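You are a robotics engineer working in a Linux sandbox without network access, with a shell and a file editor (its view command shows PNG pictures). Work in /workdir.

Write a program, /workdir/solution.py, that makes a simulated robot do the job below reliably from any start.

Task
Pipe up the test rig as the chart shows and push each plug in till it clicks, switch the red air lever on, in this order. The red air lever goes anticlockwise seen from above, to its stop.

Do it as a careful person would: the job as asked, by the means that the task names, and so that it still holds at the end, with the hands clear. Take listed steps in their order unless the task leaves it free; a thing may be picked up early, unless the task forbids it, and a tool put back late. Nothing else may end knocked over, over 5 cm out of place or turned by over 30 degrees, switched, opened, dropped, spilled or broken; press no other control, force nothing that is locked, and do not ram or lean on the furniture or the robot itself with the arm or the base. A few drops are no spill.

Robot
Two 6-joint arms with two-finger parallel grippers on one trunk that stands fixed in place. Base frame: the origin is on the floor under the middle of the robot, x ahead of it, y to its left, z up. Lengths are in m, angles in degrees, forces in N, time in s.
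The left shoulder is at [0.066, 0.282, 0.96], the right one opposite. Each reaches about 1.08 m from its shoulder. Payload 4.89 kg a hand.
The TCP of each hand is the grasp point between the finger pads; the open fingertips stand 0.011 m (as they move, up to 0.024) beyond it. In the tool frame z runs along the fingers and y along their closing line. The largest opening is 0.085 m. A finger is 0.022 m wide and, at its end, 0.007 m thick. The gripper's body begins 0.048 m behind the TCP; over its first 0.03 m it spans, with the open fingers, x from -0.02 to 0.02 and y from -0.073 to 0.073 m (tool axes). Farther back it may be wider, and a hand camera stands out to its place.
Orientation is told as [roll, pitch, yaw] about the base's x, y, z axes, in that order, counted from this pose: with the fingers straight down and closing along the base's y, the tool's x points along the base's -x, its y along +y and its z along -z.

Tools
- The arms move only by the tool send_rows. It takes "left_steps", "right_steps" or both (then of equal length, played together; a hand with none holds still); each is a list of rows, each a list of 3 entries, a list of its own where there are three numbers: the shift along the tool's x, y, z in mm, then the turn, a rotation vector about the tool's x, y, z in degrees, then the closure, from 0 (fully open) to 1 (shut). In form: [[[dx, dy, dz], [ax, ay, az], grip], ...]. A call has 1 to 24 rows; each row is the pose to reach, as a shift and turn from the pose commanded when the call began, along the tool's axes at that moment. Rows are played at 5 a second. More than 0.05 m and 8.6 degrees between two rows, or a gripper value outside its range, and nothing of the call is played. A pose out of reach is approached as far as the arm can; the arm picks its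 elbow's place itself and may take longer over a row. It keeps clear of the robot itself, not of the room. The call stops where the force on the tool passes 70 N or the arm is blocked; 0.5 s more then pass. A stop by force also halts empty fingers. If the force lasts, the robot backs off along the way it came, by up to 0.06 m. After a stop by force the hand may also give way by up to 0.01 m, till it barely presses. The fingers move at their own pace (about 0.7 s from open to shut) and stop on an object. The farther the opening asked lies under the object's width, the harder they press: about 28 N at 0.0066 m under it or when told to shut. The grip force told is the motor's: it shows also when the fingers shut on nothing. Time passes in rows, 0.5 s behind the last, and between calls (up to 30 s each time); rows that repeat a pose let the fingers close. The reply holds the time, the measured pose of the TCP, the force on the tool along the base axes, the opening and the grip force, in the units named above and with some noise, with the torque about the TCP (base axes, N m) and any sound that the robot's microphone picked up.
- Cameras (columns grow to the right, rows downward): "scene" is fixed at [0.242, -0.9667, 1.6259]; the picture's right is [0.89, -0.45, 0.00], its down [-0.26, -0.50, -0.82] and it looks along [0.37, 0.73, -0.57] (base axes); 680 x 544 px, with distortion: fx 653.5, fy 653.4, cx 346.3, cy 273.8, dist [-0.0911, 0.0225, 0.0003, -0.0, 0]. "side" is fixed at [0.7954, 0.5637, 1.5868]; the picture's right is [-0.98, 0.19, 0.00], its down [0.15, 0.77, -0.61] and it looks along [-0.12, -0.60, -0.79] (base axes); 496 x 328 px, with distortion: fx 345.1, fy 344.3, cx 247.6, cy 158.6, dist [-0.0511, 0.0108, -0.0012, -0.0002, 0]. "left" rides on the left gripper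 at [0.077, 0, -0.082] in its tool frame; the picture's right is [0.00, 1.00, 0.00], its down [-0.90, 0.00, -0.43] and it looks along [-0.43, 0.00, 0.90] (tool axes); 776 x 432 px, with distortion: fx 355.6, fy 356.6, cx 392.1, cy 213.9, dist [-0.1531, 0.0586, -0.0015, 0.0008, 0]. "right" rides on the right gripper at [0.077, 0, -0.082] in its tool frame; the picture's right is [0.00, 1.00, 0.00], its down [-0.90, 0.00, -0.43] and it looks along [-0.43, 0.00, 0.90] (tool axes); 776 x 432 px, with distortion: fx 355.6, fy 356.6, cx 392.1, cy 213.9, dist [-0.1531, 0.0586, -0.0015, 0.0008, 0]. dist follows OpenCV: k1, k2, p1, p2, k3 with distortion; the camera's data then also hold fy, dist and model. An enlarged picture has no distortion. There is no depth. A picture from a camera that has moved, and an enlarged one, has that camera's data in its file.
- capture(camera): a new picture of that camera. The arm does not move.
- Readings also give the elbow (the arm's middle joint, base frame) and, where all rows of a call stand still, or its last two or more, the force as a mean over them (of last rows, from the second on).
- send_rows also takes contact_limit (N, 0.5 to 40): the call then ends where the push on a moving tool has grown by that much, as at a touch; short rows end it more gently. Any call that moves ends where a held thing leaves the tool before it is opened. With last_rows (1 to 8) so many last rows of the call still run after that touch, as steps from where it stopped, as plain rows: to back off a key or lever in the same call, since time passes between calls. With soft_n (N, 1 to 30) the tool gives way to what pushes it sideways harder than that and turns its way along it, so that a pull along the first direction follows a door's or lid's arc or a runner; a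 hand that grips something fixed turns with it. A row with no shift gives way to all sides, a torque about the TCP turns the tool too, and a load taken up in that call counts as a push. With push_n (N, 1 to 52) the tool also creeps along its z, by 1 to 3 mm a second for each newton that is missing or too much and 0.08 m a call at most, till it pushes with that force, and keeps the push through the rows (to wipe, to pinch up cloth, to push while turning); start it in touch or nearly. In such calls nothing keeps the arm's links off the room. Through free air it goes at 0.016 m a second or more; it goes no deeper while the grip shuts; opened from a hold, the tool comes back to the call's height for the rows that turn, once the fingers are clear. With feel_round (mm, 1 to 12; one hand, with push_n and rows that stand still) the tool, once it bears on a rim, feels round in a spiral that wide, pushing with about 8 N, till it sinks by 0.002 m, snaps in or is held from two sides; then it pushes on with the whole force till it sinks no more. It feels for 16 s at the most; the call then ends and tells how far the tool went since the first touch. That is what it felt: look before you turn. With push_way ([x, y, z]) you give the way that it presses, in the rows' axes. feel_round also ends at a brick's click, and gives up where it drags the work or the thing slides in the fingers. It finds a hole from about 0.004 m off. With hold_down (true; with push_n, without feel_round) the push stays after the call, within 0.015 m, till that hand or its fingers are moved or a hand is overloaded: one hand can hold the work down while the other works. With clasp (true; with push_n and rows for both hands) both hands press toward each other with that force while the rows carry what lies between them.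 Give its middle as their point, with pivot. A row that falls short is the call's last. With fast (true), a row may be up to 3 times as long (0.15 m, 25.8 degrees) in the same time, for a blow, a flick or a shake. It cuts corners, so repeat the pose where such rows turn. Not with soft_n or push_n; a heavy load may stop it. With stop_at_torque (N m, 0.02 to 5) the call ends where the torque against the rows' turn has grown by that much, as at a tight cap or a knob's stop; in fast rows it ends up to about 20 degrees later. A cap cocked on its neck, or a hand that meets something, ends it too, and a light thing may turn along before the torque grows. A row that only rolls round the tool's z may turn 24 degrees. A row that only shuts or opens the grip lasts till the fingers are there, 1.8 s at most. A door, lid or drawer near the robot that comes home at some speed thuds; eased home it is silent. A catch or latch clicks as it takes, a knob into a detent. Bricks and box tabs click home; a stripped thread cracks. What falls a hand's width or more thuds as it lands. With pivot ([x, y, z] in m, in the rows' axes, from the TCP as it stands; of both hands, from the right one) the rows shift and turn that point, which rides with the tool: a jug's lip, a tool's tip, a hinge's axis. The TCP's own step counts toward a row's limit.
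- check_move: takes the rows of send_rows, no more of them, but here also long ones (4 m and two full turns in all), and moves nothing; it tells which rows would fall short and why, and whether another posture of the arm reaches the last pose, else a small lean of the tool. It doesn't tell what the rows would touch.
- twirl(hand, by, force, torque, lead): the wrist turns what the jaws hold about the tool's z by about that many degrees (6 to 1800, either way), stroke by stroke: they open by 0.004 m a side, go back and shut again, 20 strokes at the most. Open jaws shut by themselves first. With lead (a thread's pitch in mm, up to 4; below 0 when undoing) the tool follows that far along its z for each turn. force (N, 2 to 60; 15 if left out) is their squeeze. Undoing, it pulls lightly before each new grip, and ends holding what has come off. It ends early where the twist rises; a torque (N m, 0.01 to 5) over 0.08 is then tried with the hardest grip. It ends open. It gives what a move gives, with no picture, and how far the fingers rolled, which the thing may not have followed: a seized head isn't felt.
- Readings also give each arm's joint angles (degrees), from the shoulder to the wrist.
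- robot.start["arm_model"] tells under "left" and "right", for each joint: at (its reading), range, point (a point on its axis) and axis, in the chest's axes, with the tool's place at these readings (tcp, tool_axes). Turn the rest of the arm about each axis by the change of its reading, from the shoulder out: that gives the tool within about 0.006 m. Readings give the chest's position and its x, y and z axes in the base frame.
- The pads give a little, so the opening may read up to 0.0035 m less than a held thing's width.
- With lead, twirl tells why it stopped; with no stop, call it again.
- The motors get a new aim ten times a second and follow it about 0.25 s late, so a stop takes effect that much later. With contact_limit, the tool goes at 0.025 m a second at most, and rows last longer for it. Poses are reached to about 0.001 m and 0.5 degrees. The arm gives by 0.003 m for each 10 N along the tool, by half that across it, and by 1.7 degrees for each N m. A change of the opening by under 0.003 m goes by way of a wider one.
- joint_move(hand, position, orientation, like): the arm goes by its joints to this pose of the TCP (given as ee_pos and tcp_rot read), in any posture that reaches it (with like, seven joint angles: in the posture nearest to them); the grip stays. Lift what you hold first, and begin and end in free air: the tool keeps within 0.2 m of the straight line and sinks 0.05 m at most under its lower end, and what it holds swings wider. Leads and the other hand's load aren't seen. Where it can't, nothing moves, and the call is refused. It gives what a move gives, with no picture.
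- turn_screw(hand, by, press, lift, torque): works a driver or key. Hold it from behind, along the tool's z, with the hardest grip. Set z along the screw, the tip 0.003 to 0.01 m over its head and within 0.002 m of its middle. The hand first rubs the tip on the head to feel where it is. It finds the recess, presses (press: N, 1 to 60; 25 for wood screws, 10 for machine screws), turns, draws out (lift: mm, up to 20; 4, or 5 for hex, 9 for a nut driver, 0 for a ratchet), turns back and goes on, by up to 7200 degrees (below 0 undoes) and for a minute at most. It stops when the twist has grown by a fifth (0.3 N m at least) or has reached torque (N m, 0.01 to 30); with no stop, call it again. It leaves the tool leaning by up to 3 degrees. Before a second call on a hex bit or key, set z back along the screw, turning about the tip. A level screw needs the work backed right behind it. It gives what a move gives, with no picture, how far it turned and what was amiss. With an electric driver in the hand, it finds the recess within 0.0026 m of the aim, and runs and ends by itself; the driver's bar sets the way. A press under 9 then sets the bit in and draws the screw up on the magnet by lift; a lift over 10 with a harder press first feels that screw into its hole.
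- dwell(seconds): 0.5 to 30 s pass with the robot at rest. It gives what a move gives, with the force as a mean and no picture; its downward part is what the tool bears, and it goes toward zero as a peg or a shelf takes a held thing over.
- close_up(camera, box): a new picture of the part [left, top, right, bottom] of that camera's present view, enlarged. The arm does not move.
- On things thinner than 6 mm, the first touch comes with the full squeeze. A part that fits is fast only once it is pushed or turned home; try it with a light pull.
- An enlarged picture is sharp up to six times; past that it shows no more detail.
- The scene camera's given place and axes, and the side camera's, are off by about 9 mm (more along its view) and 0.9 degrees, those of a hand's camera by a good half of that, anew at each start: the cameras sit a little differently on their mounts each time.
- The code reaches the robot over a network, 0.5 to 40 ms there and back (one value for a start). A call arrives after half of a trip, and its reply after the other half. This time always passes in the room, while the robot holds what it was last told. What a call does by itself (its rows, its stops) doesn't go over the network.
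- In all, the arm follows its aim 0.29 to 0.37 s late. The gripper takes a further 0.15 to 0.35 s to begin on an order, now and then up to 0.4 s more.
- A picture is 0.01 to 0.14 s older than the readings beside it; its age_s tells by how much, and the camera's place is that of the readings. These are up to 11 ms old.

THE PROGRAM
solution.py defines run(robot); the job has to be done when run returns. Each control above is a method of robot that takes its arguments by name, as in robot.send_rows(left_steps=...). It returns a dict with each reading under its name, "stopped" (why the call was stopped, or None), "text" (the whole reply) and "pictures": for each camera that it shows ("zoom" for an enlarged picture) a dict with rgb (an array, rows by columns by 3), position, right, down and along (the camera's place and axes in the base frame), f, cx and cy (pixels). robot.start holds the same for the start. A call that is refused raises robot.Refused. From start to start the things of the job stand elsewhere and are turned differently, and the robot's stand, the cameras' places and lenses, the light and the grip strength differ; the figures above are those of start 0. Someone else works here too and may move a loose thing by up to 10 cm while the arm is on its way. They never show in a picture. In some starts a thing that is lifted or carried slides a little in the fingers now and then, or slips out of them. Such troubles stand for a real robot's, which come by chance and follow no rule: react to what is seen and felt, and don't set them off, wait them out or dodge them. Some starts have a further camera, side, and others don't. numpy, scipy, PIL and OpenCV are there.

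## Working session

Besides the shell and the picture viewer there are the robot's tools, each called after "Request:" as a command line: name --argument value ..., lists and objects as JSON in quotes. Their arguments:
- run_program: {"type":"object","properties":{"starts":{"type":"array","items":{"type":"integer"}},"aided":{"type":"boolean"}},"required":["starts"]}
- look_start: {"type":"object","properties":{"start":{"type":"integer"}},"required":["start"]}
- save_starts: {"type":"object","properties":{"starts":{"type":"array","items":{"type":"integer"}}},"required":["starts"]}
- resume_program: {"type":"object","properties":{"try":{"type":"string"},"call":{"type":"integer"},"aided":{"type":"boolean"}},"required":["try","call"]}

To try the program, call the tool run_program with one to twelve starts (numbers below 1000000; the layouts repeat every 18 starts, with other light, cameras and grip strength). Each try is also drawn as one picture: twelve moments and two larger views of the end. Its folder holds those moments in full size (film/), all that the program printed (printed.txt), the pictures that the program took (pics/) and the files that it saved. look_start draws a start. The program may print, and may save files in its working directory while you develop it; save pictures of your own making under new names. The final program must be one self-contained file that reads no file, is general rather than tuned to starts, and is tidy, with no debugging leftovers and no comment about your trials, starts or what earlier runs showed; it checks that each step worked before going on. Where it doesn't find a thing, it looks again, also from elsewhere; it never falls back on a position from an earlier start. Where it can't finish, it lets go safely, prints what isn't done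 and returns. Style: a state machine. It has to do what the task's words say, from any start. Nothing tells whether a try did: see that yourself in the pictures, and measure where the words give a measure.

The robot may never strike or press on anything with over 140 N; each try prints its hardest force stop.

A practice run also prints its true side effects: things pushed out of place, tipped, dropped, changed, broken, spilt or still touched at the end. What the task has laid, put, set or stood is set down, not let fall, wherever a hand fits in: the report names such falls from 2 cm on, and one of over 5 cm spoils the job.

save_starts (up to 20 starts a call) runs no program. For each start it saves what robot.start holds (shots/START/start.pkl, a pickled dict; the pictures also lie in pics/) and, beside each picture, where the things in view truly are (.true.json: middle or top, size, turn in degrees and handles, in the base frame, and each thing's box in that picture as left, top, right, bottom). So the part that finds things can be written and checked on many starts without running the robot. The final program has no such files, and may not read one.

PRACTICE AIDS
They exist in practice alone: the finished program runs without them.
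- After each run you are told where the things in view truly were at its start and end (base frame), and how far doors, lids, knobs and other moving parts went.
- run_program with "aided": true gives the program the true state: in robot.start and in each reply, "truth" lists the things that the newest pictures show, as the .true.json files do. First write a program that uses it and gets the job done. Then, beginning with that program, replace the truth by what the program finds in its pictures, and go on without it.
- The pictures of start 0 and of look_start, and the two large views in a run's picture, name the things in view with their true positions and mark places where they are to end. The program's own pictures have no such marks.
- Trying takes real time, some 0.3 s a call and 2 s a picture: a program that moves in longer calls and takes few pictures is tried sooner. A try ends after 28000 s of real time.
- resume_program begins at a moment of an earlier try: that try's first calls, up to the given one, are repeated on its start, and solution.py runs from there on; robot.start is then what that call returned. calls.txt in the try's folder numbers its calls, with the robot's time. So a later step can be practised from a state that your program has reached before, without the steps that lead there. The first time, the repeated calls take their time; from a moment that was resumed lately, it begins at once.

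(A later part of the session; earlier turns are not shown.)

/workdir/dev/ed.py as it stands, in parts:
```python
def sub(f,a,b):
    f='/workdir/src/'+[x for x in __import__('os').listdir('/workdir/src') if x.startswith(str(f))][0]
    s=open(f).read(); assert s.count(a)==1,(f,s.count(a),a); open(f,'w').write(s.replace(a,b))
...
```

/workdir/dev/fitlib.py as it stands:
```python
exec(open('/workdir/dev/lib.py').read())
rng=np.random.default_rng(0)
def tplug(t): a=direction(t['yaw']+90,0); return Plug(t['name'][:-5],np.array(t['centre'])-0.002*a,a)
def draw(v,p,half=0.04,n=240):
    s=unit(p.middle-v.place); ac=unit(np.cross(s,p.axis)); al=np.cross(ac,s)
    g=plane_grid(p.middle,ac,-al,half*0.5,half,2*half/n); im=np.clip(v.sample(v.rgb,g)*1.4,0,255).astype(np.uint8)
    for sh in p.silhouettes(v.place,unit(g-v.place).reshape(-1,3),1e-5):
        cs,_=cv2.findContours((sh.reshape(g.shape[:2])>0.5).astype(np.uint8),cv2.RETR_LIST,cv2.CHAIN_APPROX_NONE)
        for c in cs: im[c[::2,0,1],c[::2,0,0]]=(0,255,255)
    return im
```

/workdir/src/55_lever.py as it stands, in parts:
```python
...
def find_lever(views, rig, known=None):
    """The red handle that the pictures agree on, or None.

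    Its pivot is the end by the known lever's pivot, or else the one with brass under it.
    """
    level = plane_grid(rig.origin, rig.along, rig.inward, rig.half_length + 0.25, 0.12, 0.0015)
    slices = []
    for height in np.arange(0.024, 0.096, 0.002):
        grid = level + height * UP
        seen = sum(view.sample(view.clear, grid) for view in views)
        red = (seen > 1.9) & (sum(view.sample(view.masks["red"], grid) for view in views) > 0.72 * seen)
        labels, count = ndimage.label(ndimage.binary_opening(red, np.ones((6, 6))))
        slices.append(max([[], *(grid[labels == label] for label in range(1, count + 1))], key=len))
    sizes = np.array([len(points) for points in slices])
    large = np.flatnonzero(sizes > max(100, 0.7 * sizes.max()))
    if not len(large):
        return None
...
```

```bash
cd /workdir; cat src/58_plan.py src/60_hands.py; cat dev/build.sh dev/tail.py dev/logwrap.py dev/ed.py; cat tmp/t15.py
```

```text
# ---------------------------------------------------------------- planning

class Bench:
    """What stands on the bench: the rig, its lever and the plugs that sit in its ports."""

    def __init__(self, rig, lever):
        self.rig, self.lever = rig, lever
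        self.seated = {}  # the colour of the plug in each filled port
        sides = np.arange(-rig.half_length - BLOCK_MARGIN, rig.half_length + BLOCK_MARGIN + 0.004, 0.005)
        blocks = [rig.point(*place) for place in
                  itertools.product((0.0, 0.02, 0.04, 0.07), sides, np.linspace(0, RIG_HEIGHT, 20))]
        rim = np.array([direction(heading) for heading in range(0, 360, 20)])
        foot = np.array([*lever.pivot[:2], rig.bench])
        body = [foot + 0.014 * rim + height * UP for height in np.linspace(0, lever.pivot[2] - rig.bench, 8)]
        handle = [lever.pivot + along * direction(lever.heading) + 0.014 * rim
                  for along in np.linspace(0, HANDLE_LENGTH - HANDLE_OVERHANG, 8)]
        self.lever_parts = [foot + LEVER_FOOT_RADIUS * rim + 0.003 * UP, np.vstack(body), np.vstack(handle)]
        self.fixtures = np.vstack([blocks, *self.lever_parts])

    def seat(self, port, colour):
        """A plug as it sits in a port."""
        return Plug(colour, self.rig.ports[port] - BARREL_HALF * self.rig.inward, self.rig.inward)

    def grid(self, middle, half_width, half_depth, step):
        """A level grid at the height of a lying plug's axis."""
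        middle = np.array([*middle[:2], self.rig.bench + BARREL_RADIUS])
        return plane_grid(middle, self.rig.along, self.rig.inward, half_width, half_depth, step)

    def has_room(self, place):
        """Whether the middle of a loose plug can be there."""
        depth, side, height = self.rig.local(place)
        in_block = depth > -0.004 and np.abs(self.rig.local(self.rig.ports)[1] - side).min() < BLOCK_MARGIN
        in_lever = distance(place[:2], self.lever.pivot[:2]) < LEVER_FOOT_RADIUS
        in_port = any(distance(place, self.seat(*pair).middle) < 0.018 for pair in self.seated.items())
        return -0.003 < height < 0.05 and not (in_block or in_lever or in_port)

    def hand_fits(self, pose, opening):
        """Whether a hand can come down to this pose without meeting anything rigid."""
        plugs = [self.seat(*pair).point(np.linspace(BOOT_END, BARREL_HALF, 6)) + side * self.rig.along
                 for pair in self.seated.items() for side in (-BARREL_RADIUS, 0, BARREL_RADIUS)]
        x, y, z = ((np.vstack([self.fixtures, *plugs]) - pose.place) @ pose.axes).T
        half_x = np.interp(z, [-0.085, -0.07, -0.02, -0.012], [0.042, 0.024, 0.024, 0.015])
        half_y = np.interp(z, [-0.06, -0.016, 0.016, FINGER_END], [0.075, *(opening / 2 + np.array([0.026, 0.016, 0.011]))])
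        in_gripper = (np.abs(x) < half_x) & (np.abs(y) < half_y) & (z < FINGER_END)
        in_camera = (np.abs(x - 0.06) < 0.05) & (np.abs(y) < 0.035) & (z < -0.05)
        return not np.any(in_gripper | in_camera)

    def over_bench(self, pose, gap):
        """The pose, raised if need be till the fingertips have that gap to the bench."""
        lowest = pose.place[2] + FINGER_END * pose.axes[2, 2] - FINGER_HALF_WIDTH * abs(pose.axes[2, 0])
        return shifted(pose, max(0.0, self.rig.bench + gap - lowest) * UP)

    def grasp_pose(self, plug, ahead=AHEAD):
        """The pose in which a hand holds the plug ready for its port."""
        rise = np.clip(plug.rise, -12, 12) * (abs(plug.rise) > 3)
        middle = plug.point(-ahead) + BELOW * direction(plug.heading, rise + 90)
        return self.over_bench(Pose(middle, leaning(LEAN + rise, plug.heading)), 0.001)

    def pinch_pose(self, place, heading):
        """The upright pose in which a hand holds something that runs along the heading."""
        heading = self.rig.heading + (heading - self.rig.heading + 90) % 180 - 90
        return self.over_bench(Pose(place + (FINGER_END - 0.005) * UP, leaning(0, heading)), 0.0)

    def can_grasp(self, plug, pose):
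        return abs(wrapped(plug.heading - self.rig.heading)) < 105 and self.hand_fits(pose, PLUG_OPENING)

    def plan_grasp(self, plug, obstacles, tolerance):
        """The pose to take the plug in, or None if it lies badly."""
        poses = [self.grasp_pose(plug, AHEAD + shift) for shift in (0.0, -0.002, 0.003)]
        counts = [crowding(pose, PLUG_OPENING, obstacles) if self.can_grasp(plug, pose) else np.inf for pose in poses]
        best = np.argmin(np.add(counts, [0, 3, 5]))
        return poses[best] if counts[best] <= tolerance and abs(plug.rise) < 20 else None

    def plan_pinch(self, plug, hose, obstacles, skip):
        """The pose and opening to take hold of a badly lying plug, or of its hose, to shift it."""
        options = [(self.pinch_pose(plug.middle, plug.heading), PLUG_OPENING)]
        options += [(self.pinch_pose(hose[i], heading_of(hose[i - 2] - hose[i + 2])), HOSE_OPENING)
                    for i in range(3, len(hose) - 2)]
        costs = [crowding(pose, opening + 0.004, obstacles) + 300 * distance(pose.place, plug.middle)
                 if self.hand_fits(pose, opening) else np.inf for pose, opening in options]
        order = [i for i in np.argsort(costs) if np.isfinite(costs[i])]
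        if not order:
            raise Setback("no hand fits in by the plug or its hose")
        return options[order[min(skip, len(order) - 1)]]

    def plan_shift(self, plug, pinch, obstacles, port, sideways):
        """The poses through which a hand draws the plug back along its hose to a free place."""
        backward = unit((pinch.place - plug.point(0.01)) * [1, 1, 0])
        off_heading = wrapped(self.rig.heading - plug.heading)
        turns = {0.0, float(np.clip(off_heading, -45, 45)), float(np.clip(off_heading, -90, 90))}
        plans = []
        for turn, back, aside in itertools.product(turns, np.arange(0, 0.11, 0.015), np.linspace(-0.06, 0.06, 9)):
            drawn = shifted(pinch, back * backward)
            end = Pose(drawn.place + aside * np.cross(UP, backward), spin(turn) @ pinch.axes)
            middle = end.place + spin(turn) @ (plug.middle - pinch.place)
            laid = Plug(plug.colour, np.array([*middle[:2], self.rig.bench + BARREL_RADIUS]), direction(plug.heading + turn))
            grasp = self.grasp_pose(laid)
            depth = self.rig.local(middle)[0]
            cost = (crowding(grasp, PLUG_OPENING + 0.016, obstacles) / 4 + 100 * (back + 2 * abs(aside))
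                    + 30 * (back < 0.03) + 30 * (sideways and abs(aside) < 0.04)
                    + 300 * max(0.0, depth + 0.07) + 1000 * max(0.0, -0.24 - depth)
                    + abs(turn) / 15 + max(0.0, abs(off_heading - turn) - 60) / 2
                    + 20 * distance(middle, self.rig.ports[port]) + 40 * (not self.can_grasp(laid, grasp)))
            plans.append((cost, drawn, end))
        for _, *poses in sorted(plans, key=lambda plan: plan[0]):
            if all(self.hand_fits(pose, PLUG_OPENING) for pose in poses):
                return poses
        raise Setback("there is no room to shift the plug")

    def hindrance(self, ports, other_ports, other_plugs):
        """How much a hose between two ports would be in the way of another hose's plugs."""
        (right, left), others = self.rig.local(self.rig.ports[ports])[1], self.rig.local(self.rig.ports[other_ports])[1]
        half_span = (left - right) / 2
        bulge = np.sqrt(max(2 * (HOSE_LENGTH / np.pi) ** 2 - half_span ** 2, 0.03 ** 2))
        angles = np.linspace(0, np.pi, 60)
        arc = np.c_[-0.03 - bulge * np.sin(angles), right + half_span * (1 + np.cos(angles))]
        cost = np.sum((right < others) & (others < left)) * ramp(bulge, 0.12, 0.07)
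        for plug in other_plugs:
            depth, side, _ = self.rig.local(plug.middle)
            enclosed = np.hypot(min(depth + 0.03, 0) / bulge, (side - right) / half_span - 1) < 1
            cost += max(np.exp(-(distance(arc, (depth, side)).min() / 0.025) ** 2), 0.6 * enclosed)
        return cost


# ---------------------------------------------------------------- the hands

class Hands:
    """Moves the two hands, takes their pictures and keeps the newest readings."""

    MAX_ROWS, MAX_STEP, MAX_TURN = 24, 0.045, 8.0

    def __init__(self, robot):
        self.robot = robot
        self.readings = robot.start
        self.closure = {hand: 0.0 for hand in HANDS}
        self.mounts = {hand: np.zeros(6) for hand in HANDS}
        self.whites = {hand: np.ones(3) for hand in HANDS}
        self.sounds = Counter()

    def pose(self, hand):
        return Pose(np.array(self.readings[hand + "_ee_pos"]), tool_axes(*self.readings[hand + "_tcp_rot"]))

    def opening(self, hand):
        return self.readings[hand + "_gripper_width"]

    def force(self, hand):
        return np.array(self.readings.get(hand + "_mean force", self.readings[hand + "_contact_force"]))

    def view(self, hand):
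        return self._view(hand, self.robot.capture(camera=hand)["pictures"][hand])

    def close_view(self, hand, points):
        """An enlarged picture of the part of the hand camera's view that holds the points."""
        picture = self.robot.start["pictures"][hand]
        first = Pose(np.array(self.robot.start[hand + "_ee_pos"]),
                     tool_axes(*self.robot.start[hand + "_tcp_rot"]))
        now = self.pose(hand)
        as_at_first = (np.asarray(points) - now.place) @ now.axes @ first.axes.T + first.place
        pixels = self._view(hand, picture).pixels(as_at_first)
        size = np.array(picture["rgb"].shape[1::-1])
        half = size / 2 * np.clip((np.ptp(pixels, axis=0) / size).max(), 1 / 6, 1)
        middle = np.clip((pixels.min(0) + pixels.max(0)) / 2, half, size - half)
        box = np.round([*(middle - half), *(middle + half)]).astype(int).tolist()
        return self._view(hand, self.robot.close_up(camera=hand, box=box)["pictures"]["zoom"])

    def _view(self, hand, picture):
        return View(picture, hand, self.pose(hand), self.opening(hand), self.mounts[hand], self.whites[hand])

    def move(self, hand, *poses, **options):
        return self.move_together({hand: poses}, **options)

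    def nudge(self, hand, shift, **options):
        return self.move(hand, shifted(self.pose(hand), shift), **options)

    def plan_opening(self, hand, opening):
        """Lets the fingers go to this opening during the hand's next move."""
        self.closure[hand] = 1.0 - opening / OPENING

    def set_opening(self, hand, opening):
        self.plan_opening(hand, opening)
        self.move(hand, self.pose(hand), rest=0)

    def feel_round(self, hand, way, force):
        """Presses the way given while the tool feels round for a hole."""
        pose = self.pose(hand)
        self._send(**{hand + "_steps": [self._row(hand, pose, pose)] * 2}, push_n=force,
                   push_way=(way @ pose.axes).tolist(), feel_round=4)

    def reaches(self, hand, *poses):
        rows = [self._row(hand, self.pose(hand), pose) for pose in poses]
        try:
            return "fall short" not in self.robot.check_move(**{hand + "_steps": rows})["text"]
        except self.robot.Refused:
            return False

    def move_together(self, paths, step=MAX_STEP, rest=1, **limits):
        """Takes each hand through its poses. Returns whether it went without being stopped."""
        rows = {hand: self._split(self.pose(hand), poses, step) for hand, poses in paths.items()}
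        count = max(map(len, rows.values())) + rest
        rows = {hand: poses + poses[-1:] * (count - len(poses)) for hand, poses in rows.items()}
        bases = {hand: self.pose(hand) for hand in paths}
        for first in range(0, count, self.MAX_ROWS):
            parts = {hand: poses[first:first + self.MAX_ROWS] for hand, poses in rows.items()}
            steps = {hand + "_steps": [self._row(hand, bases[hand], pose) for pose in poses]
                     for hand, poses in parts.items()}
            if not self._send(**steps, **limits):
                return False
            bases = {hand: poses[-1] for hand, poses in parts.items()}
        return True

    def _send(self, **arguments):
        try:
            self.readings = self.robot.send_rows(**arguments)
        except self.robot.Refused as refusal:
            raise Setback(f"a move was refused: {refusal}") from refusal
        self.sounds.update(sound for sound in ("snap", "pop") if sound in str(self.readings.get("heard")))
        return self.readings["stopped"] is None

    def _row(self, hand, base, pose):
        turn = Rotation.from_matrix(base.axes.T @ pose.axes).as_rotvec(degrees=True)
        return [(1000 * (pose.place - base.place) @ base.axes).tolist(), turn.tolist(), self.closure[hand]]

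    def _split(self, last, poses, step):
        rows = []
        for pose in poses:
            turn = Rotation.from_matrix(last.axes.T @ pose.axes).as_rotvec(degrees=True)
            count = int(max(distance(last.place, pose.place) / step, np.linalg.norm(turn) / self.MAX_TURN)) + 1
            for share in np.arange(1, count + 1) / count:
                rows.append(Pose(last.place + share * (pose.place - last.place),
                                 last.axes @ Rotation.from_rotvec(share * turn, degrees=True).as_matrix()))
            last = pose
        return rows


#!/bin/bash
# build.sh [final | extra files]
cd /workdir
if [ "$1" = final ]; then cat src/*.py > solution.py; else cat src/*.py dev/logwrap.py dev/tail.py "$@" > solution.py; fi
python -m pyflakes solution.py 2>/dev/null; python -c "import solution" && wc -l solution.py


def run(robot):
    R = Logged(robot); job = Job(R); t0 = time.time(); G = globals()
    def spy(owner, name, keep=lambda a, r: r):
        f = owner[name] if isinstance(owner, dict) else getattr(owner, name)
        def g(*a, **k):
            r = f(*a, **k); R.notes.append((len(R.log), name, plain(keep(a, r)))); return r
        owner.__setitem__(name, g) if isinstance(owner, dict) else setattr(owner, name, g)
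    def plain(x):
        if isinstance(x, dict): return {k: plain(v) for k, v in x.items()}
        return [plain(y) for y in x] if isinstance(x, (list, tuple)) else x
    for n in ('find_plugs', 'find_lever', 'trace_hose', 'plug_at_seat'): spy(G, n)
    spy(G, 'obstacles_round', lambda a, r: r.astype(np.float32)); spy(Job, 'check_hold', lambda a, r: a[0].hold)
    step = job.step
    def logged_step(state):
        R.tag = state.name
        R.notes.append((len(R.log), 'state', plain((state.name, job.hand, job.port, job.plug, job.grip, job.path, job.opening))))
        try: return step(state)
        except Setback as e: R.notes.append((len(R.log), 'setback', str(e))); raise
    job.step = logged_step
    try: dev_setup(job); job.run()
    except Exception: traceback.print_exc()
    finally:
        R.save(mounts=job.hands.mounts, ports=job.rig.ports if job.rig else None, white=job.hands.whites, lever=plain(job.bench.lever) if job.bench else None)
        print('real', round(time.time() - t0), 'sim', job.hands.readings['t'])
def dev_setup(job): pass


# ---- development only
import pickle, time, traceback
class Logged:
    def __init__(s, robot):
        s._r = robot; s.start = robot.start; s.Refused = robot.Refused; s.log = [('start', {}, robot.start)]; s.tag = ''; s.notes = []; s.truth = robot.start.get('truth')
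    def __getattr__(s, name):
        f = getattr(s._r, name)
        def call(**kw):
            rep = f(**kw); s.log.append((s.tag + ':' + name, kw, rep))
            if rep.get('truth'): s.truth = rep['truth']
            return rep
        return call
    def save(s, **extra):
        out = []
        for tag, kw, rep in s.log:
            rep = dict(rep)
            if rep.get('pictures'):
                rep['pictures'] = {c: dict(p, rgb=cv2.imencode('.png', p['rgb'])[1].tobytes()) for c, p in rep['pictures'].items()}
            out.append((tag, kw, rep))
        pickle.dump(dict(log=out, notes=s.notes, **extra), open('log.pkl', 'wb'))
def sub(f,a,b):
    f='/workdir/src/'+[x for x in __import__('os').listdir('/workdir/src') if x.startswith(str(f))][0]
    s=open(f).read(); assert s.count(a)==1,(f,s.count(a),a); open(f,'w').write(s.replace(a,b))
def between(f,a,b,new):
    f='/workdir/src/'+[x for x in __import__('os').listdir('/workdir/src') if x.startswith(str(f))][0]
    s=open(f).read(); assert s.count(a)==1,(f,s.count(a),a); i=s.index(a); j=s.index(b,i) if b else len(s); open(f,'w').write(s[:i]+new+s[j:])
exec(open('/workdir/dev/fitlib.py').read())
np.set_printoptions(linewidth=200,suppress=True)
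for run in sorted(os.listdir('runs')):
    if run<'007': continue
    L=Log(run); rig=L.rig; sw=L.views('SWITCH_ON'); L.white={h:np.ones(3) for h in HANDS}; k=find_lever([v for v in L.views('SURVEY') if v.hand=='left'][-7:],rig)
    print(run,*[(np.round((lv.pivot-[0.88,rig.ports[-1][1]+0.094,0.798])*1000).tolist(),round(lv.heading,1)) for lv in [k]+([find_lever(sw[:3],rig,k),find_lever(sw[-3:],rig,k)] if sw else [])])
```

```bash
cd /workdir; python - <<'E'
exec(open('dev/ed.py').read())
sub(55,'''    slices = []
    for height in np.arange(0.024, 0.096, 0.002):
''','''    heights = np.arange(0.024, 0.096, 0.002) if known is None else [known.pivot[2] - rig.bench]
    slices = []
    for height in heights:
''')
sub(55,'''    Its pivot is the end by the known lever's pivot, or else the one with brass under it.
''','''    It lies at a known lever's height and turns about its pivot; else the pivot is the end with brass under it.
''')
E
dev/build.sh; python tmp/t15.py
```

```text
1476 solution.py
007_start0 ([0.0, -2.0, 0.0], 85.7) ([1.0, -2.0, 0.0], 90.2) ([1.0, -2.0, 0.0], 89.8)
007_start10 ([1.0, -3.0, 0.0], 86.1) ([1.0, -2.0, 0.0], 89.8) ([1.0, -2.0, 0.0], 89.9)
007_start4 ([-1.0, -3.0, 1.0], 86.1) ([1.0, -3.0, 1.0], 89.5) ([1.0, -3.0, 1.0], 89.8)
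008_start19 ([2.0, -1.0, -1.0], 87.2) ([1.0, -1.0, -1.0], 90.7) ([1.0, 0.0, -1.0], -179.9)
008_start20 ([-0.0, -2.0, 0.0], 85.1)
008_start21 ([1.0, -2.0, -2.0], 87.5) ([-0.0, -1.0, -2.0], 89.9) ([1.0, 0.0, -2.0], -179.1)
008_start23 ([2.0, -1.0, -1.0], 85.9) ([1.0, -1.0, -1.0], 89.4) ([3.0, 1.0, -1.0], -179.3)
008_start24 ([-0.0, -2.0, 1.0], 85.9) ([1.0, -2.0, 1.0], 89.2) ([3.0, -0.0, 1.0], 179.3)
008_start25 ([0.0, -2.0, 1.0], 85.7) ([1.0, -2.0, 1.0], 90.1) ([2.0, -0.0, 1.0], 179.7)
008_start26 ([1.0, -2.0, 0.0], 86.4) ([1.0, -2.0, 0.0], 90.5) ([3.0, -0.0, 0.0], -179.4)
008_start27 ([3.0, -1.0, -2.0], 87.0)
008_start31 ([2.0, -2.0, -2.0], 87.9) ([0.0, -1.0, -2.0], 89.4) ([2.0, 0.0, -2.0], 179.8)
008_start33 ([1.0, -2.0, 1.0], 86.7) ([2.0, -2.0, 1.0], 89.5) ([3.0, 0.0, 1.0], -179.5)
008_start34 ([-1.0, -2.0, 0.0], 85.9) ([0.0, -2.0, 0.0], 89.1) ([2.0, -1.0, 0.0], 179.6)
008_start35 ([-0.0, -1.0, 1.0], 86.7) ([0.0, -1.0, 1.0], 89.2) ([2.0, 0.0, 1.0], -179.6)
```

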